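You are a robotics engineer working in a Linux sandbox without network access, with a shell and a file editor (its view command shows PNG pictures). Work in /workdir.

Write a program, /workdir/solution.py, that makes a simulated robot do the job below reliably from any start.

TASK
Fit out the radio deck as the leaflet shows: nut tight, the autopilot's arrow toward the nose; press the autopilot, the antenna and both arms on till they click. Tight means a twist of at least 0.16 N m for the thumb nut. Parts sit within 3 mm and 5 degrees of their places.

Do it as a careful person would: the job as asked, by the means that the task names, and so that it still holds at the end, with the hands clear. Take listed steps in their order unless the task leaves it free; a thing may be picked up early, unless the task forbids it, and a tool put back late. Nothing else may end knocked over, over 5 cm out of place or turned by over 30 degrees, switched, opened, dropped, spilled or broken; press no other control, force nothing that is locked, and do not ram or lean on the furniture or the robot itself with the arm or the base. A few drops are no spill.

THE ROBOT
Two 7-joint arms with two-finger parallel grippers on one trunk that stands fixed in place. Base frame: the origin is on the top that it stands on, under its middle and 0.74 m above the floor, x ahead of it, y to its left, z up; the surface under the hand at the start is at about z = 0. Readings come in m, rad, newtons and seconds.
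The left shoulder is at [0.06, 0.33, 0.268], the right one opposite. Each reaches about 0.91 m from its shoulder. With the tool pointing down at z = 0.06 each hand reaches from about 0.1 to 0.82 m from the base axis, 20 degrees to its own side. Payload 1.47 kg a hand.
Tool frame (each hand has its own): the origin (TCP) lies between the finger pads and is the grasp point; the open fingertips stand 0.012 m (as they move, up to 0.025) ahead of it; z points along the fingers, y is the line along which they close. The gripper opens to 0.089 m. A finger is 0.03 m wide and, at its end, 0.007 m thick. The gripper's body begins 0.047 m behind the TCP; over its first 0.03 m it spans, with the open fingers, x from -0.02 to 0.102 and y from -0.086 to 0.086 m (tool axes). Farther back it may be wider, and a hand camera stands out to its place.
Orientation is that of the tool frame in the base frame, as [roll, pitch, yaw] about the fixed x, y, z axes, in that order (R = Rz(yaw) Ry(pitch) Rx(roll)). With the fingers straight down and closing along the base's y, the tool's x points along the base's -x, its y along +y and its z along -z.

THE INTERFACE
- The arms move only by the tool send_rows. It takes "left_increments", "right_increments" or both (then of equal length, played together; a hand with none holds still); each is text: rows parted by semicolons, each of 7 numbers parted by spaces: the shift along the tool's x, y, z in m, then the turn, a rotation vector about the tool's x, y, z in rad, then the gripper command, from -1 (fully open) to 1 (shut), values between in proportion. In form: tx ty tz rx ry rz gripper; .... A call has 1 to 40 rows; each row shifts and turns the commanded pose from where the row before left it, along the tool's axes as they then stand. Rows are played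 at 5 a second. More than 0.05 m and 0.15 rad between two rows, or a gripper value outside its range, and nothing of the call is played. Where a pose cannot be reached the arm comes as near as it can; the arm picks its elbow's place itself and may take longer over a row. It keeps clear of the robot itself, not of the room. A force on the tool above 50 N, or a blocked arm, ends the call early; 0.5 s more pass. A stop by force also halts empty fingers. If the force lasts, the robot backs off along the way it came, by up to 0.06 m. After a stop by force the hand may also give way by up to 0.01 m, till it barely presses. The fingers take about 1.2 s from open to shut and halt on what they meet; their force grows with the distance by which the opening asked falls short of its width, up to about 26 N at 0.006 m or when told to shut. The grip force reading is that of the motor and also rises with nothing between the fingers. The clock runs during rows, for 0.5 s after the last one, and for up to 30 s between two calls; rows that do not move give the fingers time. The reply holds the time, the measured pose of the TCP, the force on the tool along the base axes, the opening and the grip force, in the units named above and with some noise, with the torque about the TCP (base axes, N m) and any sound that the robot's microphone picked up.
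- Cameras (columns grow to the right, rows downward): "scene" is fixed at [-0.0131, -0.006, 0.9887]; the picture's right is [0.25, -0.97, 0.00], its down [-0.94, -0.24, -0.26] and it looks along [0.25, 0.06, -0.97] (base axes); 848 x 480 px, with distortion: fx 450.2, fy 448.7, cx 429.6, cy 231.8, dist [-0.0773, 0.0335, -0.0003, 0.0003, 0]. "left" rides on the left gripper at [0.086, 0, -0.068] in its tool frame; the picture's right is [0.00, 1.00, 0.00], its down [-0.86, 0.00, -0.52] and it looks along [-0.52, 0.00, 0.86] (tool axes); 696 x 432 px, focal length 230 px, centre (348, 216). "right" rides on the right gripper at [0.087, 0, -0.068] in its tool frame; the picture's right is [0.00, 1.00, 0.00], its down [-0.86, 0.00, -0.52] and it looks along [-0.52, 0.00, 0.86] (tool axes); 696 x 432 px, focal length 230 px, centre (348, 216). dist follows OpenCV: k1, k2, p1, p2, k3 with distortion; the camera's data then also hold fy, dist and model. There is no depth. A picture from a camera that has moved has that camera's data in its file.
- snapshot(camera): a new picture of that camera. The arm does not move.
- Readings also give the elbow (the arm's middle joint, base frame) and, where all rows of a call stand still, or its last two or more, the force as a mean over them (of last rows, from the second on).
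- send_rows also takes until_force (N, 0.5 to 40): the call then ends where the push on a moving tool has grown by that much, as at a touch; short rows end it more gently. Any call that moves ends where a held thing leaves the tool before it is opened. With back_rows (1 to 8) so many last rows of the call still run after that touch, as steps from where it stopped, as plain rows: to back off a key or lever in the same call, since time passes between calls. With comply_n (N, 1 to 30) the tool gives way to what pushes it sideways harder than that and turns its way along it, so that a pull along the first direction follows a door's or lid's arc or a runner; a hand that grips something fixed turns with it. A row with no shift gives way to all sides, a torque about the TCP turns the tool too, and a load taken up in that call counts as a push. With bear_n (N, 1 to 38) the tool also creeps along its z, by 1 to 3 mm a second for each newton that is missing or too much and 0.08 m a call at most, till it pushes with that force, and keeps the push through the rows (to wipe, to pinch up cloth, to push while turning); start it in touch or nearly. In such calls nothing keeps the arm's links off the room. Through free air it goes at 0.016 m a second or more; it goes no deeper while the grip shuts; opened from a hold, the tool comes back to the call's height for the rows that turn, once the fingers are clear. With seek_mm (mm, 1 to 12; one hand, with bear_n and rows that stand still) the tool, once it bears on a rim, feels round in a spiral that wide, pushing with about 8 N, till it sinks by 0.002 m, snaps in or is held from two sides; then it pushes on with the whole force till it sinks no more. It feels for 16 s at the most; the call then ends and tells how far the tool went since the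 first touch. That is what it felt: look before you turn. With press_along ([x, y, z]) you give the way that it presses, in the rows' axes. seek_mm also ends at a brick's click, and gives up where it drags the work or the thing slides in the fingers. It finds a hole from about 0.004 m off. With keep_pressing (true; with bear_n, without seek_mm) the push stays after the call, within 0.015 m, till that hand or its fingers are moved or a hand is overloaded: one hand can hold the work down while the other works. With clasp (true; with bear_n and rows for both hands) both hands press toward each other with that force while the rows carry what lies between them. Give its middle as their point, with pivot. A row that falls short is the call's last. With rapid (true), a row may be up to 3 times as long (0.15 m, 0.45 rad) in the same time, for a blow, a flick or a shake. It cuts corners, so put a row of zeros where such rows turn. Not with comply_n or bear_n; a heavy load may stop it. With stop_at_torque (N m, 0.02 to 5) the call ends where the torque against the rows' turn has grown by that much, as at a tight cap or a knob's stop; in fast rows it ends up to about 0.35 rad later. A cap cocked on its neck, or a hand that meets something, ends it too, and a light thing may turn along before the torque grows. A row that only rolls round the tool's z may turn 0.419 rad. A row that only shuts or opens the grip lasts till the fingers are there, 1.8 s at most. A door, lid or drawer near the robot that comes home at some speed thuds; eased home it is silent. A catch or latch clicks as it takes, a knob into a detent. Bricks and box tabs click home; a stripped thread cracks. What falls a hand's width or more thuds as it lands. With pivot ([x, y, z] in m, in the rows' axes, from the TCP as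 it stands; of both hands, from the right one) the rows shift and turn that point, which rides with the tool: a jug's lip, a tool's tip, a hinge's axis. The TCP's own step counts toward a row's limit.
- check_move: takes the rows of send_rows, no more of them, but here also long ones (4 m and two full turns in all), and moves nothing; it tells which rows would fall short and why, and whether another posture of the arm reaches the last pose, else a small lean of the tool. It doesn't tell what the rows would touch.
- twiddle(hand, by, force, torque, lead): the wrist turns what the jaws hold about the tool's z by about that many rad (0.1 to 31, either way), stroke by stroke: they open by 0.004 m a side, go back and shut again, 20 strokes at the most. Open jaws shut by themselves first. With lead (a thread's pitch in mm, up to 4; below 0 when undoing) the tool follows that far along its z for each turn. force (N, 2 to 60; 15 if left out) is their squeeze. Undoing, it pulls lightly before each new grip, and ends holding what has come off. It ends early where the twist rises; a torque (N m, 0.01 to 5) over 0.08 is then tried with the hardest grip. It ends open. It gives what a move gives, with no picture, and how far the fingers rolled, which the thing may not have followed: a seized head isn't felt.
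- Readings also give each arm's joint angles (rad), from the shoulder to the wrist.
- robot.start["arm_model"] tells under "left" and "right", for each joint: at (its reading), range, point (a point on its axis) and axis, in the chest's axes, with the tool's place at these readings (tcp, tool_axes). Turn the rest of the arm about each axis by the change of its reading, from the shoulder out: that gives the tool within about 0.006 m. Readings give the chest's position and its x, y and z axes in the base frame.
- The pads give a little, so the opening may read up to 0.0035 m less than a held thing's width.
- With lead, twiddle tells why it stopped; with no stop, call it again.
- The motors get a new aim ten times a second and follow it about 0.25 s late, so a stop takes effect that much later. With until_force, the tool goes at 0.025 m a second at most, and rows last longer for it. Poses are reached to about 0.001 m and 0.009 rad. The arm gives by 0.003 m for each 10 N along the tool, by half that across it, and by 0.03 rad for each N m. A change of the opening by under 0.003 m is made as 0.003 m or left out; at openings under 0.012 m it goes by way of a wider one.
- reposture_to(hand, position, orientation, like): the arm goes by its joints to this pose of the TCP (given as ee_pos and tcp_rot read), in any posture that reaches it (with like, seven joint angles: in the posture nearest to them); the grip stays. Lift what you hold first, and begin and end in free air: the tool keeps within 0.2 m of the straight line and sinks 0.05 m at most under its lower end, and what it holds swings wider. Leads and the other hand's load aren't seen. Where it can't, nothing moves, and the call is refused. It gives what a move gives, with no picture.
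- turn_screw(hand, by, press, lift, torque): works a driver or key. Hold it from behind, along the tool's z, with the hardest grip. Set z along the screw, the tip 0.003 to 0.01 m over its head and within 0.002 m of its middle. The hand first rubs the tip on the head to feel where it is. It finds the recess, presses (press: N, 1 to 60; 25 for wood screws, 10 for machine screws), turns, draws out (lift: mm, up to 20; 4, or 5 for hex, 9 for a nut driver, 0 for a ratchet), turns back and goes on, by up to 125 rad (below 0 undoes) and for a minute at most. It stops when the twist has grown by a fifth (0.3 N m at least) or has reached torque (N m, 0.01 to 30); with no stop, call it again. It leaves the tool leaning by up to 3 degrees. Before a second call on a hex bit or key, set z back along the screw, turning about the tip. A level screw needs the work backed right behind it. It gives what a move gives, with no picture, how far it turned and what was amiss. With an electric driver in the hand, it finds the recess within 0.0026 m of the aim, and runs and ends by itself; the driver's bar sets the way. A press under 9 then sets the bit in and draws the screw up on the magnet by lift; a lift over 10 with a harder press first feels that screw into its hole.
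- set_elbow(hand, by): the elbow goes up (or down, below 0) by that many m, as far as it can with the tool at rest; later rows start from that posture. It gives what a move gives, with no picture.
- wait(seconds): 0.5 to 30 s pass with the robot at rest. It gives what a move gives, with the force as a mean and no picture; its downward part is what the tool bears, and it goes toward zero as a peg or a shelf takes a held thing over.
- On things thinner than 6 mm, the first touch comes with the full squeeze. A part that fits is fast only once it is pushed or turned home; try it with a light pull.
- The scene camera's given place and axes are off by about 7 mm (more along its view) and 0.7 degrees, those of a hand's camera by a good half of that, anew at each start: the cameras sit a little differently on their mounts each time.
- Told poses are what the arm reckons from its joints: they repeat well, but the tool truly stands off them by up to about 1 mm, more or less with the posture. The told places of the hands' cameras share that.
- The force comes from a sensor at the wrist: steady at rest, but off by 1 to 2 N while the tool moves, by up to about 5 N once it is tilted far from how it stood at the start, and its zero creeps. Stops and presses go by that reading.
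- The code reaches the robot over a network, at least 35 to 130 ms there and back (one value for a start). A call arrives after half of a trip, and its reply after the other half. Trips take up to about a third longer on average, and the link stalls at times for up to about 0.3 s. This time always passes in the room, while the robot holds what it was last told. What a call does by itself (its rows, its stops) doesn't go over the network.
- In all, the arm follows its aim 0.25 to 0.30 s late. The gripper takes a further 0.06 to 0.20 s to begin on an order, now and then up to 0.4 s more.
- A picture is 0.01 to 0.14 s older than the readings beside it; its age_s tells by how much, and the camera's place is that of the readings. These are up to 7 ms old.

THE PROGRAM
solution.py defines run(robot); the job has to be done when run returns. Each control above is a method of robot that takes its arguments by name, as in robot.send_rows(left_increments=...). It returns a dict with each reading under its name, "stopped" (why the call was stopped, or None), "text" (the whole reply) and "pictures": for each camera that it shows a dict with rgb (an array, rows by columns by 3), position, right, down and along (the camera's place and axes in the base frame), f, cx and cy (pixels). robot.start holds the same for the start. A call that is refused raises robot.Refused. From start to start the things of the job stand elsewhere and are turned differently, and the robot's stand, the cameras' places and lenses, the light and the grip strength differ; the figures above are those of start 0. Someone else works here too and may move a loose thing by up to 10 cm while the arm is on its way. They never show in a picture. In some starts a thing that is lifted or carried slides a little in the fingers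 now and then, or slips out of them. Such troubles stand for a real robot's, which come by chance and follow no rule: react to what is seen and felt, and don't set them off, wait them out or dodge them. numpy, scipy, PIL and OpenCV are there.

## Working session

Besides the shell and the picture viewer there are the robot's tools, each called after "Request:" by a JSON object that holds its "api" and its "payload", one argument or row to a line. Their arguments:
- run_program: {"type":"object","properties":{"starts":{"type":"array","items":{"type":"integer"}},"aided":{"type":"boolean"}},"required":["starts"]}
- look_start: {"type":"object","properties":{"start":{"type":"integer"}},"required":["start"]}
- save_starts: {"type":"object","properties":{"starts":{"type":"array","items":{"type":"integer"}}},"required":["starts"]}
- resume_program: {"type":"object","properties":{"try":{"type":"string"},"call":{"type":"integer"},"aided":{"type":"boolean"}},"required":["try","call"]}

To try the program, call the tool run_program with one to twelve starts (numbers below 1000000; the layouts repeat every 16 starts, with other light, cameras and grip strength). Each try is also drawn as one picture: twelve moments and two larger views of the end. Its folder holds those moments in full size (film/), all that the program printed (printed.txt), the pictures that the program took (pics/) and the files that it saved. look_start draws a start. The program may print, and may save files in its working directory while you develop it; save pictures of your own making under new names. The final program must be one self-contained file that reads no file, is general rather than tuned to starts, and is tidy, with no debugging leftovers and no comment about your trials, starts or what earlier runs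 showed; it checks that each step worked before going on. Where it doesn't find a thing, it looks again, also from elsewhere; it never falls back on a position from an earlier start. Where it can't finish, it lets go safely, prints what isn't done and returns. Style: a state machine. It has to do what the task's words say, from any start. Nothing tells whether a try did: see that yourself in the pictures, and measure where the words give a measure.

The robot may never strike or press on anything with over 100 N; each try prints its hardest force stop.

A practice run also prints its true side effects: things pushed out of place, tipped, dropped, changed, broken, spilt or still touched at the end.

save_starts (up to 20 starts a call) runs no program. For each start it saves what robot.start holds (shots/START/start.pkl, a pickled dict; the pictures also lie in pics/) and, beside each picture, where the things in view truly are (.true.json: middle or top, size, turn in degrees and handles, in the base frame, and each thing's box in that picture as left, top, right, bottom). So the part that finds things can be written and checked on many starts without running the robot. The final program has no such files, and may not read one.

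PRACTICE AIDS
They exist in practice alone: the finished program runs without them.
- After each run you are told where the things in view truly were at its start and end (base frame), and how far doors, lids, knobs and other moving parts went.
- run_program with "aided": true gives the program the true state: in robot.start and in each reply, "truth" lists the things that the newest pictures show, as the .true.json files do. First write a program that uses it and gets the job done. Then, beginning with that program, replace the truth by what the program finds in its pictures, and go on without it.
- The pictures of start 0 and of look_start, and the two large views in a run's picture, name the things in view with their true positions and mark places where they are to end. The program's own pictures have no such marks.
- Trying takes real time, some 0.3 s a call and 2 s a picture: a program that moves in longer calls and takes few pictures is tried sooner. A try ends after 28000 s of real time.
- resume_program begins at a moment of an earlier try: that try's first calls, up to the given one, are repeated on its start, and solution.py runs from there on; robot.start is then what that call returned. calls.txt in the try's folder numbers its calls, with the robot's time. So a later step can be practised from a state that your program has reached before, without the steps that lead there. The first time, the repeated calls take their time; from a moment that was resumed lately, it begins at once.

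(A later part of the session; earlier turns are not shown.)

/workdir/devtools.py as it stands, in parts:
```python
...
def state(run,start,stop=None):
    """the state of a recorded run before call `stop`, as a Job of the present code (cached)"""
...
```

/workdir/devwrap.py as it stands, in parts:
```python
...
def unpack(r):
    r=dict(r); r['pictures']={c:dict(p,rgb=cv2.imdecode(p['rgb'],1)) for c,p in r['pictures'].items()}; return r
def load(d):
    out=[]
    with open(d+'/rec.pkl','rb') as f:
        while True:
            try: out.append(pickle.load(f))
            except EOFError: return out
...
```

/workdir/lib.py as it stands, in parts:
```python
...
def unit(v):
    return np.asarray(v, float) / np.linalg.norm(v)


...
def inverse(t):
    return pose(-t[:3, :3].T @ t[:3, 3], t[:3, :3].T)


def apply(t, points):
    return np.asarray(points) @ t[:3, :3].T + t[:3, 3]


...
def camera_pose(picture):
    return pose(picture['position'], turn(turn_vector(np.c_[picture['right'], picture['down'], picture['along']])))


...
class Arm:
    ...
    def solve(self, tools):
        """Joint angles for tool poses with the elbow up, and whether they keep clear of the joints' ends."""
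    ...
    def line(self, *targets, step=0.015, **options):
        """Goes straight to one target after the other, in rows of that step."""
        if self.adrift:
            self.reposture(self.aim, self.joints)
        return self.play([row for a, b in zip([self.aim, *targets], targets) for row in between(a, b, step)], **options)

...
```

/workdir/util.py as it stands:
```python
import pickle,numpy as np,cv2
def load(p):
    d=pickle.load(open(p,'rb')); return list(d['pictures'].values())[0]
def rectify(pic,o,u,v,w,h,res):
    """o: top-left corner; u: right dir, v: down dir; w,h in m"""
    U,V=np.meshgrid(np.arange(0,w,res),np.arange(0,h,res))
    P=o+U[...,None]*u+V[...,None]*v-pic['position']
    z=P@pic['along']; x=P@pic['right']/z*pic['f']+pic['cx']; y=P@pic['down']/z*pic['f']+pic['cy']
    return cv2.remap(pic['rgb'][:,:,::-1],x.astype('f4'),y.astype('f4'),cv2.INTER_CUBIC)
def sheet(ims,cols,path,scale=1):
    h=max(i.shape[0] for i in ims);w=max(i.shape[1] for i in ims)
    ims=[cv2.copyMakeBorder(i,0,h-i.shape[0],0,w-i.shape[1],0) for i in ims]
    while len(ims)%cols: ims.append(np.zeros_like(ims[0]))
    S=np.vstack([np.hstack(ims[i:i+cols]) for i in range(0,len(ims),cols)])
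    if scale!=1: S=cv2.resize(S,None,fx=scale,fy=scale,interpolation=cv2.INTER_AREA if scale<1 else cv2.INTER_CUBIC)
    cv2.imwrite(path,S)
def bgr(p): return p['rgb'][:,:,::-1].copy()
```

```bash
cd /workdir && cat src/e_edges.py src/g_find.py
```

```text
# ---------------------------------------------------------------- fitting shapes to the edges in pictures

def cast_scene(scene, rays):
    """Casts rays from the origin at a list of (shape, pose in the camera's frame)."""
    depth, colour, normal = np.full(len(rays), np.inf), np.full(len(rays), NOTHING), np.zeros((len(rays), 3))
    for shape, t in scene:
        d, c, n = shape.cast(-t[:3, :3].T @ t[:3, 3], rays @ t[:3, :3])
        nearer = d < depth
        depth[nearer], colour[nearer], normal[nearer] = d[nearer], c[nearer], n[nearer] @ t[:3, :3].T
    return depth, colour, normal


class Outline:
    """Points on the edges of a shape that a picture should show, and where the picture has those edges."""

    def __init__(self, view, shape, t, others=(), spacing=3.0):
        self.view = view
        a, b, na, nb = shape.edges.transpose(1, 0, 2)
        eye = -t[:3, :3].T @ t[:3, 3]
        front_a, front_b = ((eye - a) * na).sum(1) > 0, ((eye - a) * nb).sum(1) > 0
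        ca, cb = apply(t, a), apply(t, b)
        use = (front_a != front_b) | (front_a & ((na * nb).sum(1) < 0.5))
        use = np.flatnonzero(use & (ca[:, 2] > 0.01) & (cb[:, 2] > 0.01))
        lengths = np.minimum(np.linalg.norm(view.project(ca[use]) - view.project(cb[use]), axis=1), 900)
        ends = np.cumsum(lengths)
        at = np.arange(spacing / 2, ends[-1] if len(ends) else 0, spacing)
        k = np.searchsorted(ends, at)
        self.edge, self.share = use[k], ((ends[k] - at) / lengths[k])[:, None]
        self.points = self.on(shape)
        seen = apply(t, self.points)
        self.pixels = view.project(seen)
        tangent = view.project(seen + 1e-3 * (cb - ca)[self.edge]) - self.pixels
        self.normals = tangent[:, ::-1] * (1, -1) / np.linalg.norm(tangent, axis=1)[:, None]
        self.keep(view.inside(self.pixels, 4))
        probes = self.pixels + np.array([-2.4, -0.3, 0.3, 2.4])[:, None, None] * self.normals
        depth, colour, normal = cast_scene([(shape, t), *others], view.rays(probes.reshape(-1, 2)))
        depth, colour, normal = np.minimum(depth, 9).reshape(4, -1), colour.reshape(4, -1), normal.reshape(4, -1, 3)
        own = apply(t, self.points)[:, 2]
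        unhidden = np.maximum(depth[1], depth[2]) > own - 0.002
        unhidden &= np.minimum(depth[1], depth[2]) > own - 0.004
        step = np.abs(depth[1] - depth[2]) > 0.004
        crease = (normal[1] * normal[2]).sum(1) < 0.6
        alone = (colour[0] == colour[1]) & (colour[2] == colour[3]) & (colour != UNKNOWN).all(0)
        self.contrast = PALETTE[colour[2]] - PALETTE[colour[1]]
        self.sides = colour[1:3].T
        self.keep(unhidden & alone & ((colour[1] != colour[2]) | step | crease))

    def on(self, shape):
        a, b = shape.edges[self.edge, 0], shape.edges[self.edge, 1]
        return a * self.share + b * (1 - self.share)

    def keep(self, mask):
        for name, value in list(vars(self).items()):
            if name != 'view':
                setattr(self, name, value[mask])

    def search(self, t, reach):
        """Looks across each edge, within reach (pixels) of where the pose t puts it, for the picture's edge."""
        pixels = self.view.project(apply(t, self.points))
        if not len(pixels):
            self.found, self.weights = pixels, np.zeros(0)
            return
        steps = np.arange(-reach - 1.5, reach + 1.6, 0.5)
        tangents = self.normals[:, ::-1] * (1, -1)
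        line = pixels[:, None] + steps[:, None] * self.normals[:, None]
        profile = sum(self.view.sample(line + k * tangents[:, None]) for k in (-1, 0, 1)) / 3
        slope = (profile[:, 4:] + profile[:, 3:-1] - profile[:, 1:-3] - profile[:, :-4]) / 3
        steps = steps[2:-2]
        strength = np.linalg.norm(slope, axis=2)
        size = np.linalg.norm(self.contrast, axis=1)
        agreement = (slope * self.contrast[:, None]).sum(2) / (strength * size[:, None] + 1e-6)
        known = (size > 45) & (self.sides != NOTHING).all(1)
        liking = np.where(known[:, None], np.clip(0.45 + agreement, 0.08, 1), np.clip(0.85 + 0.3 * agreement, 0, 1))
        peak = (strength[:, 1:-1] >= strength[:, :-2]) & (strength[:, 1:-1] > strength[:, 2:])
        merit = np.sqrt(strength) * liking * np.exp(-0.5 * (steps / (0.7 * reach + 0.5)) ** 2)
        best = (merit[:, 1:-1] * peak).argmax(1)
        rows = np.arange(len(best))
        low, top, high = (strength[rows, best + k] for k in range(3))
        offset = steps[best + 1] + 0.25 * np.clip((high - low) / np.maximum(2 * top - low - high, 1e-6), -1, 1)
        self.found = pixels + offset[:, None] * self.normals
        clarity = np.maximum(top - 1.5 * self.view.grain, 0)
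        self.weights = peak[rows, best] * liking[rows, best + 1] * clarity / (clarity + 4 * self.view.grain)

    def misses(self, t, points=None):
        seen = self.view.project(apply(t, self.points if points is None else points))
        return ((seen - self.found) * self.normals).sum(1)

    def support(self, t):
        """How many points on the edges between different colours the picture bears out, and how many there are."""
        plain = self.sides[:, 0] != self.sides[:, 1]
        good = (np.abs(self.misses(t)) < 1.0) & (self.weights > 0.15)
        return good[plain].sum(), plain.sum()


def fit(targets, spread, reaches, spacing=3.0):
    """Finds the parameters with which shapes lie on the edges of pictures.

    Each target is (view, shape, placing, others): placing(parameters) is the shape's pose in the camera's frame and
    others(parameters) what else stands there. The parameters are expected to be zero, give or take the spread.
    Returns them, their covariance and each target's support (good points, all points).
    """
    spread = np.asarray(spread, float)
    x = np.zeros(len(spread))
    nudges = np.eye(len(x)) * 1e-5
    for k, reach in enumerate(reaches):
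        if k < 2 or k == len(reaches) - 2:
            outlines = [Outline(view, shape, placing(x), others(x), spacing) for view, shape, placing, others in targets]
        slopes = []
        for outline, (_, _, placing, _) in zip(outlines, targets):
            outline.search(placing(x), reach)
            base = outline.misses(placing(x))
            slopes.append(np.column_stack([base] + [(outline.misses(placing(x + n)) - base) / 1e-5 for n in nudges]))
        slopes, sure = np.vstack(slopes), np.concatenate([o.weights for o in outlines])
        base, jacobian = slopes[:, 0], slopes[:, 1:]
        step = np.zeros(len(x))
        for width in np.geomspace(reach, max(0.25 * reach, 0.45), 6):
            weights = sure / (1 + ((base + jacobian @ step) / width) ** 2) ** 2
            normal = jacobian.T @ (weights[:, None] * jacobian) + np.diag(spread ** -2)
            step = -np.linalg.solve(normal, jacobian.T @ (weights * base) + x / spread ** 2)
        x = x + step
    return x, np.linalg.inv(normal), np.array([o.support(t[2](x)) for o, t in zip(outlines, targets)])
# ---------------------------------------------------------------- finding things

# How far a pose may be off, in shifts and turns
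LYING = (0.006, 0.006, 0.0004, 0.003, 0.003, 0.15)
HELD = (0.0005, 0.001, 0.001, 0.004, 0.004, 0.01)
SWIVELLED = (*HELD[:5], 0.04)
SLID = (0.002, 0.001, 0.002, 0.02, 0.08, 0.05)
FIXED = (0.002, 0.002, 0.001, 0.002, 0.002, 0.005)
FREE = (0.003, 0.003, 0.003, 0.1, 0.1, 0.1)
SEED_STEP = 0.002


class Sighting:
    """A pose of a thing, fitted to pictures, and how well they bear it out."""

    def __init__(self, kind, place, views, spread=LYING, reaches=(4, 2.5, 2), axes=None):
        about = pose(apply(place, kind.shape.middle), axes)

        def moved(x):
            return about @ twist(x) @ inverse(about) @ place

        def target(view):
            from_base = inverse(view.pose)
            return view, kind.shape, lambda x: from_base @ moved(x), lambda x: view.scene

        x, self.covariance, support = fit([target(view) for view in views], spread, reaches, 2 + 20 * kind.shape.radius)
        self.pose, self.doubt = moved(x), np.sqrt(self.covariance[:2, :2].trace())
        good, edges = support.sum(0)
        gain, self.pixels, whole = sum(view.weigh(kind.shape, self.pose) for view in views)
        self.support, self.agreement = good / max(edges, 12), gain / max(self.pixels, 30)
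        self.share = self.pixels / max(whole, 1)
        self.score = gain * self.support ** 1.5
        self.merit = self.support + min(self.agreement, 0.45) / 2 - max(0.7 - self.share, 0) / 2
        self.sound = self.support > 0.6 and self.agreement > 0.15 and self.share > 0.3 and self.merit > 0.82


def grid(*lines):
    return np.stack(np.meshgrid(*lines, indexing='ij'), -1).reshape(-1, len(lines))


def flat_poses(rows):
    """Poses on the table for rows of x, y and yaw."""
    t = np.tile(np.eye(4), (len(rows), 1, 1))
    t[:, :2, 3] = rows[:, :2]
    t[:, 0, 0] = t[:, 1, 1] = np.cos(rows[:, 2])
    t[:, 1, 0] = np.sin(rows[:, 2])
    t[:, 0, 1] = -t[:, 1, 0]
    return t


def climb(kind, rest, row, steps, views):
    """Improves the x, y and yaw of a resting thing by the colours alone; returns the evidence and the pose."""
    for shrink in (0.5, 0.5, 0.25):
        rows = row + grid(*[(-1, 0, 1)] * 3) * steps * shrink
        scores = sum(view.rate(kind.skin, flat_poses(rows) @ rest) for view in views)
        row = rows[scores.argmax()]
    return scores.max(), flat_poses(row[None])[0] @ rest


def best_views(views, spot, radius, count=3):
    """The pictures that show most of the surroundings of a spot."""
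    ring = np.array(spot) + grid((-0.5, 0, 0.5), (-0.5, 0, 0.5), [0]) * radius
    worth = []
    for view in views:
        seen = apply(inverse(view.pose), ring)
        worth.append(view.behind(seen)[3].mean() ** 2 / (seen[4] ** 2).sum())
    return [views[k] for k in np.argsort(worth)[::-1][:count] if worth[k] > 0.15 * max(worth)]


def seeds(kind, views, zone, heights, count):
    """Spots within the zone (lowest and highest x and y) where the pictures have much of the kind's unexplained colour."""
    lines = [*(np.arange(low, high, SEED_STEP) for low, high in np.transpose(zone)), heights]
    points, total, weight = grid(*lines), 0, 1e-6
    for view in views:
        seen = apply(inverse(view.pose), points)
        gain, in_sight = view.evidence(seen, kind.colour)
        nearness = in_sight / (seen ** 2).sum(1)
        total, weight = total + np.maximum(gain, 0) * nearness, weight + nearness
    blur = np.clip(kind.shape.radius / 3, 0.004, 0.012) / SEED_STEP * np.array([1, 1, 0.35])
    amount = ndimage.gaussian_filter((total / weight).reshape([len(line) for line in lines]), blur)
    peaks = np.flatnonzero((amount == ndimage.maximum_filter(amount, (4 * blur).astype(int) + 1)) & (amount > 0.04))
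    return points[peaks[np.argsort(-amount.ravel()[peaks])[:count]]]


def leaders(entries, count, share):
    """The best entries by their first item, as far as they reach that share of the best."""
    ranked = sorted(entries, key=lambda entry: -entry[0])
    return [entry for entry in ranked[:count] if entry[0] > max(share * ranked[0][0], 0)]


def sight_resting(kind, spot, views):
    """Sightings of a thing of this kind that rests on the table near the spot, on any of its sides."""
    step = min(kind.shape.radius / 4, 0.012)
    steps, finalists = np.array([step, step, rad(15)]), []
    for rest in kind.stances:
        rest = shifted(rest, -apply(rest, kind.anchor) * (1, 1, 0))
        arc = 360 // len(kind.symmetries) if abs(rest[2, 2]) > 0.99 else 360
        rows = grid(*[np.arange(-2, 3)] * 2, np.arange(arc // 15)) * steps + (*spot[:2], 0)
        scores = sum(view.rate(kind.skin, flat_poses(rows) @ rest) for view in views)
        sectors = np.round((rows[:, 2] - rows[scores.argmax(), 2]) / rad(60)) % 6
        for sector in np.unique(sectors):
            best = np.where(sectors == sector, scores, -np.inf).argmax()
            finalists.append((scores[best], rest, rows[best]))
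    places = [climb(kind, rest, row, steps, views)[1] for _, rest, row in leaders(finalists, 12, 0.6)]
    finalists = [(sum(view.weigh(kind.shape, place)[0] for view in views), place) for place in places]
    return [Sighting(kind, place, views) for _, place in leaders(finalists, 7, 0.7)]


def sight_aloft(kind, spot, views):
    """Sightings of a thing of this kind that lies on or against others at the spot, turned any way."""
    chance = np.random.default_rng(0)

    def placed(axes, anchors):
        places = np.tile(np.eye(4), (len(axes), 1, 1))
        places[:, :3, :3], places[:, :3, 3] = axes, anchors - axes @ kind.anchor
        return places

    places = placed(Rotation.from_quat(chance.normal(size=(1500, 4))).as_matrix(), spot)
    for count, spread in ((40, 1), (40, 0.7), (30, 0.5), (24, 0.35), (16, 0.25), (12, 0.15)):
        scores, kept = sum(view.rate(kind.skin, places) for view in views), []
        while len(kept) < count and np.isfinite(scores.max()):
            kept.append(places[scores.argmax()])
            traces = np.einsum('nij,sij->ns', places[:, :3, :3], (kept[-1] @ kind.symmetries)[:, :3, :3])
            scores[traces.max(1) > 1 + 2 * np.cos(rad(20))] = -np.inf
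        places = np.repeat(kept, 25, 0)
        nudges = chance.normal(size=(len(places), 6)) * spread * (np.arange(len(places)) % 25 > 0)[:, None]
        places = placed(Rotation.from_rotvec(0.2 * nudges[:, 3:]).as_matrix() @ places[:, :3, :3],
                        places[:, :3] @ (*kind.anchor, 1) + 0.2 * kind.shape.radius * nudges[:, :3])
    return [Sighting(kind, place, views, FREE, (4, 3, 2, 2)) for place in kept]


def search(kind, views, zone, odds=None):
    """The sound sightings of a thing of this kind within the zone: on the table, or given the odds of a pose, aloft."""
    resting = np.clip(apply(kind.stances[0], kind.anchor)[2], 0.01, 0.022)
    sight, heights = (sight_aloft, np.arange(0.005, 0.085, 0.006)) if odds else (sight_resting, [resting])
    sightings = []
    for spot in seeds(kind, views, zone, heights, 3 if odds else 6):
        chosen = best_views(views, spot, kind.shape.radius)
        if chosen and all(s.merit < 1.05 for s in sightings):
            candidates = [(s.score * (odds(s.pose) if odds else 1), s) for s in sight(kind, spot, chosen)]
            sightings += [s for _, s in leaders(candidates, 1, 0)]
    for s in sightings: note(kind.name, 'aloft' * bool(odds), 'at', s.pose[:3, 3], f'up {s.pose[2, 2]:.2f} score {s.score:.0f} agree {s.agreement:.2f} support {s.support:.2f} px {s.pixels:.0f} share {s.share:.2f}')  #dev
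    return [s for s in sightings if s.sound]


def find_standing(kind, views, xs, ys, yaws):
    """The best pose of a large upright thing among these places and turns, with the evidence for it."""
    rows = grid(xs, ys, yaws)
    scores = sum(np.concatenate([view.rate(kind.skin, flat_poses(piece)) for piece in np.array_split(rows, 20)])
                 for view in views)
    steps = np.array([line[1] - line[0] for line in (xs, ys, yaws)])
    return climb(kind, np.eye(4), rows[scores.argmax()], steps, views)


def calibrate(arm, views, deck, others, doubt):
    """Finds how the hand's camera sits on its mount, from pictures of the deck; returns the deck's pose as it sees it."""
    def target(view):
        def from_base(x):
            return inverse(view.told @ twist(x[:6]))

        def scene(x):
            return [(view.gripper, from_base(x) @ view.tool)] + [(t.shape, from_base(x) @ t.pose) for t in others]

        return view, deck.shape, lambda x: from_base(x) @ deck.pose @ flat_pose(*x[6:]), scene

    x, _, support = fit([target(view) for view in views], [0.004] * 3 + [0.01] * 3 + doubt, (12, 8, 5, 3, 2, 2))
    note('calibrated', arm.name, x * 1000, support.T)  #dev
    if support[:, 0].sum() < max(0.7 * support[:, 1].sum(), 200):
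        raise Trouble(f'the {arm.name} camera does not see the deck well')
    arm.mount_error, arm.calibrated = twist(x[:6]), True
    return deck.pose @ flat_pose(*x[6:])
def note(*a): pass  #dev
def mm(v): return np.round(np.asarray(v) * 1000, 1)  #dev
def diff(a, b, c=(0, 0, 0)): return f'{mm(apply(b, c) - apply(a, c))} {np.degrees(turn_vector(b[:3, :3] @ a[:3, :3].T)).round(1)}'  #dev
def tell(s): return f'sup {s.support:.2f} agr {s.agreement:.2f} px {s.pixels:.0f} share {s.share:.2f} sd {mm(np.sqrt(np.diag(s.covariance))[:3])}'  #dev
```

```bash
cd /workdir && cat > dev/rail.py <<'EOF'
import pickle, numpy as np, cv2
from PIL import Image
off = {1:(.05,.25),11:(.05,.25),13:(0,.3),8:(.05,.15),9:(.05,.15),10:(.05,.15),2:(0,.1),0:(0,0),4:(0,0),6:(0,0)}
ims=[]
for s in (0,2,3,8,11,13):
    st = pickle.load(open(f'shots/{s}/start.pkl','rb'))
    p = st['pictures']['scene']
    ox, oy = off.get(s,(.05,.05))
    o = np.array([0.312+ox,0.04+oy,0])
    R = np.c_[p['right'],p['down'],p['along']]
    im = cv2.resize(p['rgb'],None,fx=1.5,fy=1.5,interpolation=cv2.INTER_CUBIC)
    def pr(q):
        c=(np.array(q)+o-p['position'])@R
        x,y=c[0]/c[2],c[1]/c[2]; r2=x*x+y*y; d=p.get('dist',[0]*5)
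        k=1+d[0]*r2+d[1]*r2*r2
        return (int(1.5*(x*k*p['f']+p['cx'])),int(1.5*(y*k*p.get('fy',p['f'])+p['cy'])))
    xs,ys,zs=(0.068,0.185),(-0.75,-0.255),(0,0.12)
    for i in range(2):
        for k in range(2):
            cv2.line(im,pr((xs[0],ys[i],zs[k])),pr((xs[1],ys[i],zs[k])),(255,0,0),1)
            cv2.line(im,pr((xs[i],ys[0],zs[k])),pr((xs[i],ys[1],zs[k])),(255,0,0),1)
            cv2.line(im,pr((xs[i],ys[k],zs[0])),pr((xs[i],ys[k],zs[1])),(255,0,0),1)
    c=pr((0.12,-0.42,0.05))
    im=np.pad(im,((300,300),(300,300),(0,0)))
    ims.append(im[c[1]+300-200:c[1]+300+200,c[0]+300-260:c[0]+300+260])
Image.fromarray(np.vstack([np.hstack(ims[:3]),np.hstack(ims[3:])])).save('view/q.png')
EOF
./py dev/rail.py
```

```text
(no output)
```

View /workdir/view/q.png

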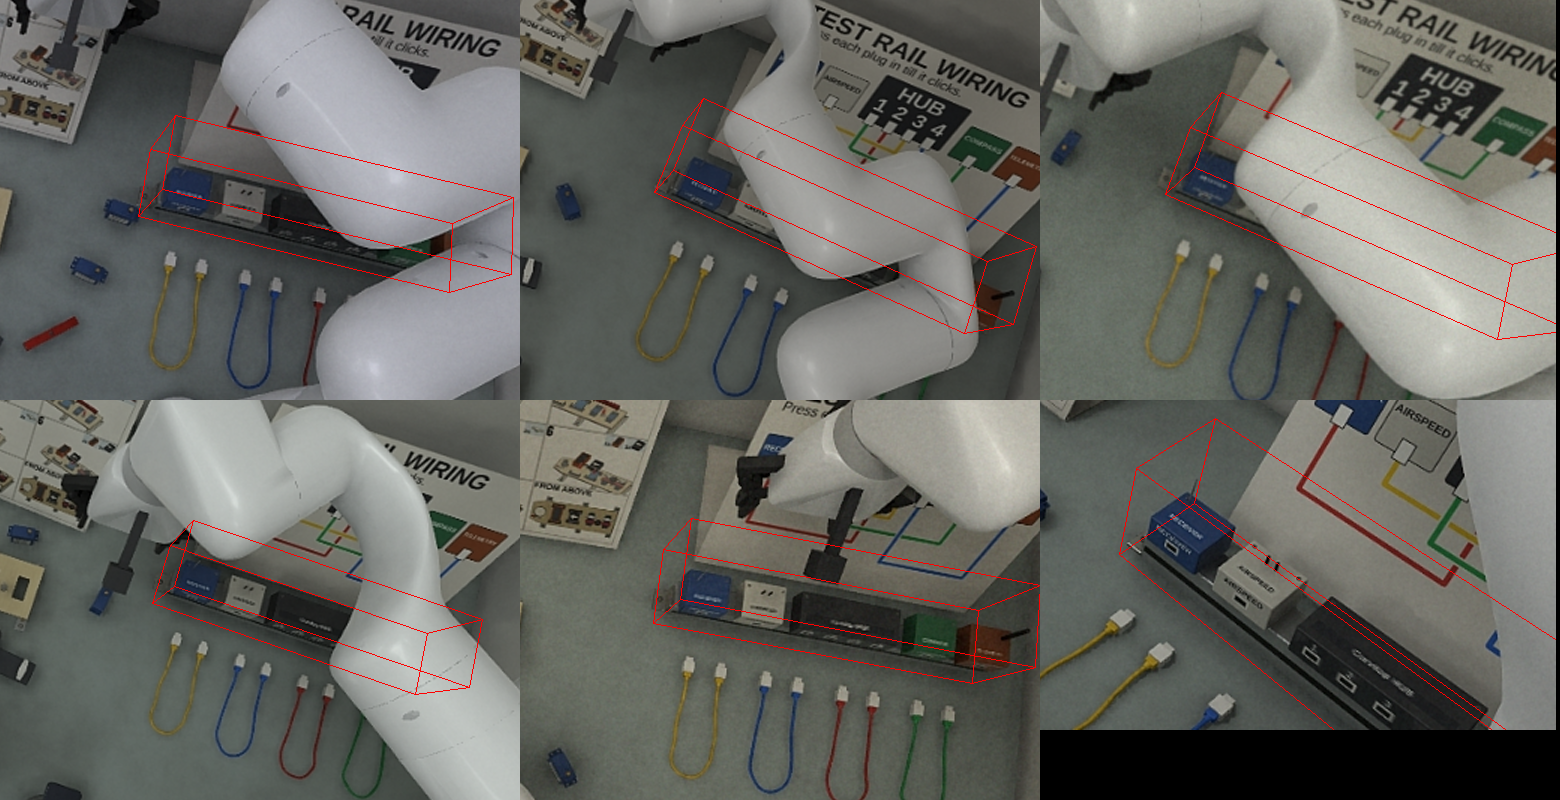

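```bash
cd /workdir && cat devtools.py | head -90; grep -n snapshot runs/025_start33/log.txt | awk -F'[: ]' '{print $2}' | tr '\n' ' ' | head -c 1500; W=150 ./lg 025 33 0 6
```

```text
import sys,glob,pickle,time; sys.path.insert(0,'/workdir')
from lib import *
import lib,devwrap
from util import sheet
OFF={s:k for k,v in {(0.0,0.0):(0,4,6),(0.05,.25):(1,11),(0,.3):(13,),(.05,.15):(8,9,10),(0,.1):(2,),(.05,.05):(3,5,7,12,14,15)}.items() for s in v}
def true_deck(s): return flat_pose(.3117+OFF[s%16][0],.0406+OFF[s%16][1],0)
def views(d):
    """arms, list of views (with .n call number, .truth)"""
    c=devwrap.load(d)
    class R: start=devwrap.unpack(c[0][2])
    arms={h:Arm(R,h) for h in ('left','right')}; out=[]
    for i,(n,k,r) in enumerate(c[1:],1):
        if isinstance(r,str): continue
        if n=='snapshot' and k['camera'] in arms:
            v=View(devwrap.unpack(r)['pictures'][k['camera']],arms[k['camera']]); v.n=i; v.truth=r.get('truth'); out.append(v)
        elif 'left_ee_pos' in r:
            for a in arms.values(): a.read(r)
    return arms,out
def surveys(): return {int(d.split('start')[1]):d for d in sorted(glob.glob('/workdir/runs/01[01]_start*'))}
def draw(view,items,box=None,scale=1,gain=1.3):
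    """items: (shape, world pose[, colour])"""
    im=(view.rgb[:,:,::-1]*gain).clip(0,255).astype('u1')
    if box is None: box=(0,0,im.shape[1],im.shape[0])
    x0,y0,x1,y1=[max(0,int(b)) for b in box]
    im=cv2.resize(im[y0:y1,x0:x1],None,fx=scale,fy=scale,interpolation=cv2.INTER_CUBIC)
    for it in items:
        t=inverse(view.pose)@it[1]; o=Outline(view,it[0],t,(),max(1,4/scale))
        for p in (o.pixels+0.5-(x0,y0))*scale-0.5:
            cv2.circle(im,(int(round(p[0]*8)),int(round(p[1]*8))),5,it[2] if len(it)>2 else (0,255,0),-1,cv2.LINE_AA,3)
    return im
def crop(view,shape,t,size=240,m=1.5,items=None,gain=1.5):
    c=apply(inverse(view.pose)@t,shape.middle); u=view.project(c); r=max(12,shape.radius/c[2]*view.f*m)
    return draw(view,[(shape,t)] if items is None else items,(u[0]-r,u[1]-r,u[0]+r,u[1]+r),size/(2*r),gain)
def ortho(v,T,x0,x1,y0,y1,z,res=0.4):
    U,V=np.meshgrid(np.arange(y1,y0,-res),np.arange(x1,x0,-res))
    P=apply(inverse(v.pose)@T,np.dstack([V,U,np.full_like(U,z)])/1000)
    im=(v.sample(v.project(P))[:,:,::-1]*1.3).clip(0,255).astype('u1').copy()
    for y in range(int(np.ceil(y0/10))*10+10,y1,10):
        c=int((y1-y)/res); im[::6,c]=(0,255,255)
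        if y%20==0: cv2.putText(im,str(y),(c-10,12),0,0.35,(0,0,255))
    for x in range(int(np.ceil(x0/10))*10+10,x1,10):
        r=int((x1-x)/res); im[r,::6]=(0,255,255); cv2.putText(im,str(x),(2,r+4),0,0.35,(0,0,255))
    return im
def replay(run,start,stop=None,verbose=False):
    """the Job as it stood when the recorded calls ran out (or at call `stop`)"""
    lib.note=(lambda *a:print(*a)) if verbose else (lambda *a:None)
    r=devwrap.Replay(f'/workdir/runs/{run:03d}_start{start}',stop); job=Job(r)
    import io,contextlib
    try:
        with contextlib.redirect_stdout(sys.stdout if verbose else io.StringIO()): job.run()
    except devwrap.Diverged as e: print('replay ended:',e,r._n)
    return job
def pics(run,start,calls,name='view/p.png',box=None,scale=1,cols=3):
    c=devwrap.load(f'/workdir/runs/{run:03d}_start{start}'); ims=[]
    for n in calls:
        im=(next(iter(devwrap.unpack(c[n][2])['pictures'].values()))['rgb'][:,:,::-1]*1.3).clip(0,255).astype('u1')
        if box: im=im[box[1]:box[3],box[0]:box[2]]
        im=cv2.resize(im,None,fx=scale,fy=scale,interpolation=cv2.INTER_CUBIC); cv2.putText(im,str(n),(4,16),0,0.6,(0,255,255),2); ims.append(im)
    while len(ims)%cols and len(ims)>cols: ims.append(ims[0]*0)
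    cv2.imwrite('/workdir/'+name,np.vstack([np.hstack(ims[i:i+cols]) for i in range(0,len(ims),cols)]))
def old_job(run,start,stop=None):
    """replays a run with its own solution.py"""
    import importlib.util,io,contextlib
    d=f'/workdir/runs/{run:03d}_start{start}'
    spec=importlib.util.spec_from_file_location('old',d+'/solution.py'); m=importlib.util.module_from_spec(spec); spec.loader.exec_module(m)
    m.note=lambda *a:None
    r=devwrap.Replay(d,stop); job=m.Job(r)
    try:
        with contextlib.redirect_stdout(io.StringIO()): job.run()
    except devwrap.Diverged as e: pass
    return job,m
def state(run,start,stop=None):
    """the state of a recorded run before call `stop`, as a Job of the present code (cached)"""
    import os
    f=f'/workdir/cache/state_{run}_{start}_{stop}.pkl'
    if not os.path.exists(f):
        j,m=old_job(run,start,stop); L=j.room.loose
        s=dict(deck=j.room.deck.pose,boards=[b.pose for b in j.room.boards],loose=[(t.kind.name,t.pose,t.fixed,t.near) for t in L],
               room={k:getattr(j.room,k) for k in('seen','free','bench','clutter')},step=j.step and j.step.name,thing=j.thing and L.index(j.thing),arm=j.arm.name,
               arms=[({k:getattr(a,k) for k in('tool','joints','opening','aim','asked','mount_error','calibrated','table_tone','in_hand','grasped')},a.load and L.index(a.load)) for a in j.arms])
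        pickle.dump(s,open(f,'wb'))
    s=pickle.load(open(f,'rb')); j=Job(devwrap.Replay(f'/workdir/runs/{run:03d}_start{start}')); room=j.room
    room.deck.pose=s['deck']; room.boards=[Thing(BOARD,p) for p in s['boards']]; vars(room).update(s['room'])
    for t,(n,p,fx,near) in zip(room.loose,s['loose']): assert t.kind.name==n; t.pose,t.fixed,t.near=p,fx,near
    for a,(v,load) in zip(j.arms,s['arms']): vars(a).update(v); a.load=None if load is None else room.loose[load]
    j.step=next((x for x in STEPS if x.name==s['step']),None); j.thing=None if s['thing'] is None else room.loose[s['thing']]; j.arm=j.left if s['arm']=='left' else j.right
    j.calls=j.left.robot._c
    return j
def view_at(j,n):
    """picture n of the run that state() came from, with that state's calibration"""ls: cannot access '/workdir/runs/021_start33': No such file or directory
grep: /log.txt: No such file or directory
```

```bash
cd /workdir && cat lg; ls runs | tail -12; cat > dev/rail2.py <<'EOF'
from devtools import *
j=state(25,33,30)
c=j.calls
deck=j.room.deck.pose
ims=[]
for n,(name,k,r) in enumerate(c):
    if name=='snapshot' and k['camera']=='left':
        p=devwrap.unpack(r)['pictures']['left']
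        T=camera_pose(p)@j.left.mount_error
        q=apply(inverse(T)@deck,(0.12,-0.29,0.05))
        u=q[:2]/q[2]*p['f']+(348,216)
        if q[2]>0 and 60<u[0]<640 and 60<u[1]<380: print(n,np.round(q[2],2),u.round(),np.round(apply(inverse(deck),T[:3,3]),2))
EOF
./py dev/rail2.py
```

```text
#!/bin/sh
# lg RUN START [from-pattern [n]]
f=$(ls -d /workdir/runs/$(printf %03d $1)_start$2)/log.txt
grep -v "STATE\| snap left\| snap right\|^  File\|^    " $f | sed 's/ n=[0-9]*  t=/ t=/; s/ q3=[-0-9.]*//; s/ *| *$//; s/reposture_to/rp/; s/send_rows/sr/' | awk -v p="${3:-STEP}" '$0~p{f=1} f' | head -${4:-200} | cut -c1-${W:-330}
024_start26
024_start27
024_start28
025_start29
025_start30
025_start31
025_start32
025_start33
025_start34
025_start35
025_start36
025_start37
5 0.38 [478. 143.] [ 0.   -0.07  0.43]
14 0.22 [502.  84.] [ 0.13 -0.14  0.31]
22 0.32 [513. 214.] [ 0.12 -0.06  0.37]
40 0.35 [253. 357.] [-0.27 -0.24  0.24]
67 0.2 [537. 270.] [ 0.14 -0.07  0.2 ]
69 0.17 [572. 306.] [ 0.14 -0.07  0.16]
80 0.28 [426. 298.] [ 0.08 -0.04  0.24]
98 0.27 [254. 288.] [-0.12 -0.3   0.24]
102 0.16 [548.  87.] [ 0.01 -0.19  0.24]
110 0.27 [254. 287.] [-0.12 -0.3   0.24]
114 0.17 [544.  89.] [ 0.01 -0.19  0.24]
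143 0.27 [255. 287.] [-0.12 -0.3   0.24]
147 0.17 [545.  90.] [ 0.01 -0.19  0.24]
157 0.26 [252. 273.] [-0.1  -0.3   0.24]
161 0.18 [521. 121.] [ 0.03 -0.19  0.24]
194 0.32 [266. 333.] [-0.2  -0.29  0.24]
216 0.33 [252. 340.] [-0.23 -0.27  0.24]
237 0.33 [447. 342.] [0.01 0.05 0.24]
240 0.2 [505. 227.] [-0.03 -0.23  0.23]
242 0.14 [588. 184.] [-0.03 -0.22  0.16]
248 0.22 [370. 229.] [ 0.1  -0.09  0.15]
255 0.19 [267. 152.] [ 0.04 -0.28  0.24]
257 0.18 [406. 122.] [ 0.17 -0.27  0.24]
259 0.23 [395. 239.] [ 0.13 -0.14  0.24]
262 0.16 [443. 193.] [ 0.19 -0.22  0.2 ]
264 0.13 [466. 220.] [ 0.19 -0.22  0.16]
516 0.43 [346. 379.] [-0.03  0.17  0.26]
```

```bash
cd /workdir && cat >> dev/rail2.py <<'EOF'
ims=[]
for n in (98,22,248,255):
    p=devwrap.unpack(c[n][2])['pictures']['left']
    T=inverse(camera_pose(p)@j.left.mount_error)@deck
    S=2
    im=cv2.resize((p['rgb'][:,:,::-1]*1.6).clip(0,255).astype('u1'),None,fx=S,fy=S,interpolation=cv2.INTER_CUBIC)
    def pr(q):
        q=apply(T,np.array(q)/1000); return tuple((S*(q[:2]/max(q[2],.01)*p['f']+(348,216))).astype(int).tolist())
    for xs,ys,zs,col in (((70,130),(-740,-277),(0,80),(0,0,255)),((75,150),(-740,-260),(0,5),(0,255,0))):
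      for i in range(2):
        for k in range(2):
            cv2.line(im,pr((xs[0],ys[i],zs[k])),pr((xs[1],ys[i],zs[k])),col,1)
            cv2.line(im,pr((xs[i],-450,zs[k])),pr((xs[i],ys[1],zs[k])),col,1)
            cv2.line(im,pr((xs[i],ys[k],zs[0])),pr((xs[i],ys[k],zs[1])),col,1)
    u=pr((100,-300,50)); im=np.pad(im,((300,300),(400,400),(0,0)))
    ims.append(im[u[1]+300-230:u[1]+300+230,u[0]+400-350:u[0]+400+350])
cv2.imwrite('view/q.png',np.vstack([np.hstack(ims[:2]),np.hstack(ims[2:])]))
EOF
./py dev/rail2.py >/dev/null
```

```text
(no output)
```

View /workdir/view/q.png

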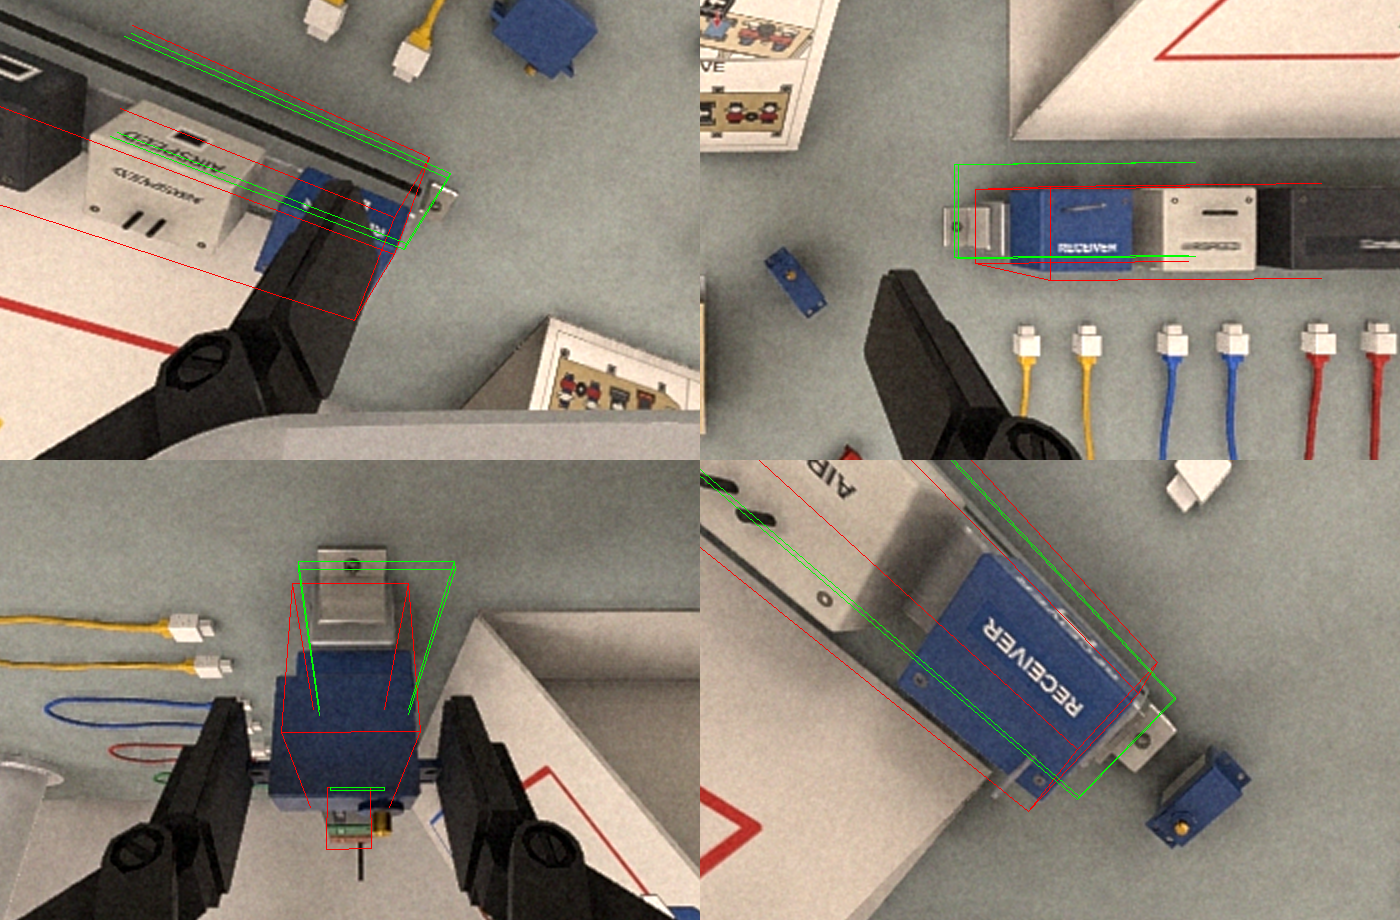

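```bash
cd /workdir && cat >> dev/rail2.py <<'EOF'
def ray(n,px,py,ox,oy):
    p=devwrap.unpack(c[n][2])['pictures']['left']
    T=inverse(camera_pose(p)@j.left.mount_error)@deck
    q=apply(T,np.array((100,-300,50))/1000); u=(2*(q[:2]/q[2]*p['f']+(348,216))).astype(int)
    pix=(np.array([px-ox-350+u[0],py-oy-230+u[1]]))/2
    W=inverse(T); return W[:3,3],unit(W[:3,:3]@np.r_[(pix-(348,216))/p['f'],1])
def tri(*rs):
    A=sum(np.eye(3)-np.outer(d,d) for o,d in rs); b=sum((np.eye(3)-np.outer(d,d))@o for o,d in rs); x=np.linalg.solve(A,b)
    print('P',(x*1000).round(),[round(1000*np.linalg.norm(np.cross(x-o,d)),1) for o,d in rs])
tri(ray(22,1132,270,700,0),ray(255,988,553,700,460))
tri(ray(22,1132,188,700,0),ray(255,898,682,700,460))
tri(ray(22,1038,270,700,0),ray(255,1130,693,700,460))
tri(ray(22,1038,188,700,0),ray(255,1037,805,700,460))
tri(ray(22,944,208,700,0),ray(255,1140,772,700,460),ray(248,387,547,0,460))
tri(ray(22,944,247,700,0),ray(255,1176,728,700,460),ray(248,318,547,0,460))
tri(ray(22,1163,189,700,0),ray(98,211,248,0,0))
tri(ray(22,1163,269,700,0),ray(98,237,178,0,0))
EOF
./py dev/rail2.py | grep ^P
```

```text
P [  75. -334.   75.] [np.float64(0.7), np.float64(0.7)]
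P [ 128. -335.   73.] [np.float64(0.8), np.float64(0.8)]
P [  75. -279.   67.] [np.float64(0.0), np.float64(0.0)]
P [ 130. -276.   72.] [np.float64(0.7), np.float64(0.7)]
P [ 115. -248.    3.] [np.float64(1.7), np.float64(1.2), np.float64(1.4)]
P [  85. -250.    1.] [np.float64(1.2), np.float64(0.6), np.float64(0.8)]
P [ 128. -359.   69.] [np.float64(0.6), np.float64(0.6)]
P [  74. -359.   68.] [np.float64(1.5), np.float64(1.5)]
```

```bash
cd /workdir && grep -H "move .* final .* 0\.036 0\.00" runs/02*/log.txt | grep -v "^$" | awk '{print substr($0,1,170)}' | while read l; do f=${l%%:*}; echo "$l"; done | head -40; echo; grep -n "STEP" runs/025_start29/log.txt | head -12
```

```text
runs/022_start15/log.txt:move left 0.9 final tip [0.  0.  5.5] z [ 0.  0. -1.] 0.036 0.006 0.003 [0. 0. 0.]
runs/024_start22/log.txt:move left 3.1 final tip [ 0.  -9.8  2.3] z [ 0.      0.2588 -0.9659] 0.036 0.006 0.003 [0. 0. 0.]
runs/024_start22/log.txt:move left 1.5 final tip [3.7 0.  6.4] z [ 0.2588  0.     -0.9659] 0.036 0.006 0.003 [0. 0. 0.]
runs/024_start23/log.txt:move left 1.5 final tip [-3.   0.   5.5] z [ 0.  0. -1.] 0.036 0.006 0.003 [0. 0. 0.]
runs/024_start24/log.txt:move left 4.2 final tip [19.9  0.   7.6] z [ 0.2588  0.     -0.9659] 0.036 0.006 0.003 [-0.0113  0.0113  0.002 ]
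runs/024_start25/log.txt:move left 3.3 final tip [0.  9.8 2.3] z [ 0.     -0.2588 -0.9659] 0.036 0.006 0.003 [0. 0. 0.]
runs/024_start25/log.txt:move left 1.0 final tip [0.  0.  5.5] z [ 0.  0. -1.] 0.036 0.006 0.003 [0. 0. 0.]
runs/024_start26/log.txt:move left 3.1 final tip [ 0.  -9.8  2.3] z [ 0.      0.2588 -0.9659] 0.036 0.006 0.003 [0. 0. 0.]
runs/024_start26/log.txt:move left 3.5 final tip [-6.6  0.   9.8] z [ 0.2588  0.     -0.9659] 0.036 0.006 0.003 [0. 0. 0.]
runs/024_start26/log.txt:move left 1.9 final tip [3.7 0.  6.4] z [ 0.2588  0.     -0.9659] 0.036 0.006 0.003 [0. 0. 0.]
runs/024_start27/log.txt:move left 3.5 final tip [ 0.  -9.8  2.3] z [ 0.      0.2588 -0.9659] 0.036 0.006 0.003 [0. 0. 0.]
runs/024_start27/log.txt:move left 3.1 final tip [ 0.  -9.8  2.3] z [ 0.      0.2588 -0.9659] 0.036 0.006 0.003 [0. 0. 0.]
runs/024_start27/log.txt:move left 3.2 final tip [ 0.  -9.8  2.3] z [ 0.      0.2588 -0.9659] 0.036 0.006 0.003 [0. 0. 0.]
runs/024_start28/log.txt:move left 2.6 final tip [ 0. 11.  5.] z [ 0. -0. -1.] 0.036 0.006 0.003 [0. 0. 0.]
runs/024_start28/log.txt:move left 3.1 final tip [-6.2  0.   9.8] z [-0.5    0.    -0.866] 0.036 0.006 0.003 [0. 0. 0.]
runs/025_start29/log.txt:move left 5.4 final tip [ 0.  -8.5  0.8] z [ 0.     0.5   -0.866] 0.036 0.006 0.003 [0. 0. 0.]
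runs/025_start29/log.txt:move left 5.1 final tip [ 0.  -8.  -0.1] z [ 0.     0.5   -0.866] 0.036 0.006 0.003 [0. 0. 0.]
runs/025_start29/log.txt:move left 5.4 final tip [ 0.  -8.5  0.8] z [ 0.     0.5   -0.866] 0.036 0.006 0.003 [0. 0. 0.]
runs/025_start29/log.txt:move left 1.2 final tip [0.  0.  5.5] z [ 0.  0. -1.] 0.036 0.006 0.003 [0. 0. 0.]
runs/025_start31/log.txt:move left 0.9 final tip [0.  0.  5.5] z [ 0.  0. -1.] 0.036 0.006 0.003 [0. 0. 0.]
runs/025_start32/log.txt:move left 1.4 final tip [0.  0.  5.5] z [ 0.  0. -1.] 0.036 0.006 0.003 [0. 0. 0.]
runs/025_start32/log.txt:move left 1.4 final tip [0.  0.  5.5] z [ 0.  0. -1.] 0.036 0.006 0.003 [0. 0. 0.]
runs/025_start33/log.txt:move left 3.8 final tip [ 0.  -9.8  2.3] z [ 0.      0.2588 -0.9659] 0.036 0.006 0.003 [0. 0. 0.]
runs/025_start33/log.txt:move left 5.4 final tip [19.   0.   5.5] z [ 0.  0. -1.] 0.036 0.0025 0.003 [0.0061 0.0148 0.002 ]
runs/025_start33/log.txt:move left 1.9 final tip [-11.    0.    5.5] z [ 0.  0. -1.] 0.036 0.006 0.003 [0. 0. 0.]
runs/025_start35/log.txt:move left 4.0 final tip [ 0.  -9.8  2.3] z [ 0.      0.2588 -0.9659] 0.036 0.006 0.003 [0. 0. 0.]
runs/025_start35/log.txt:move left 1.0 final tip [0.  0.  5.5] z [ 0.  0. -1.] 0.036 0.006 0.003 [0. 0. 0.]
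runs/025_start36/log.txt:move left 2.6 final tip [-3.9  0.   5.4] z [-0.2588  0.     -0.9659] 0.036 0.006 0.003 [0. 0. 0.]
runs/025_start37/log.txt:move left 0.9 final tip [0.  0.  5.5] z [ 0.  0. -1.] 0.036 0.006 0.003 [0. 0. 0.]
runs/025_start37/log.txt:move left 0.9 final tip [0.  0.  5.5] z [ 0.  0. -1.] 0.036 0.006 0.003 [0. 0. 0.]
runs/025_start37/log.txt:move left 0.9 final tip [0.  0.  5.5] z [ 0.  0. -1.] 0.036 0.006 0.003 [0. 0. 0.]

46:==== STEP front servo
92:==== STEP rear servo
134:==== STEP clamp bar
199:==== STEP thumb nut
293:==== STEP front servo arm
350:==== STEP rear servo arm
487:==== STEP battery
526:==== STEP autopilot
581:==== STEP antenna
```

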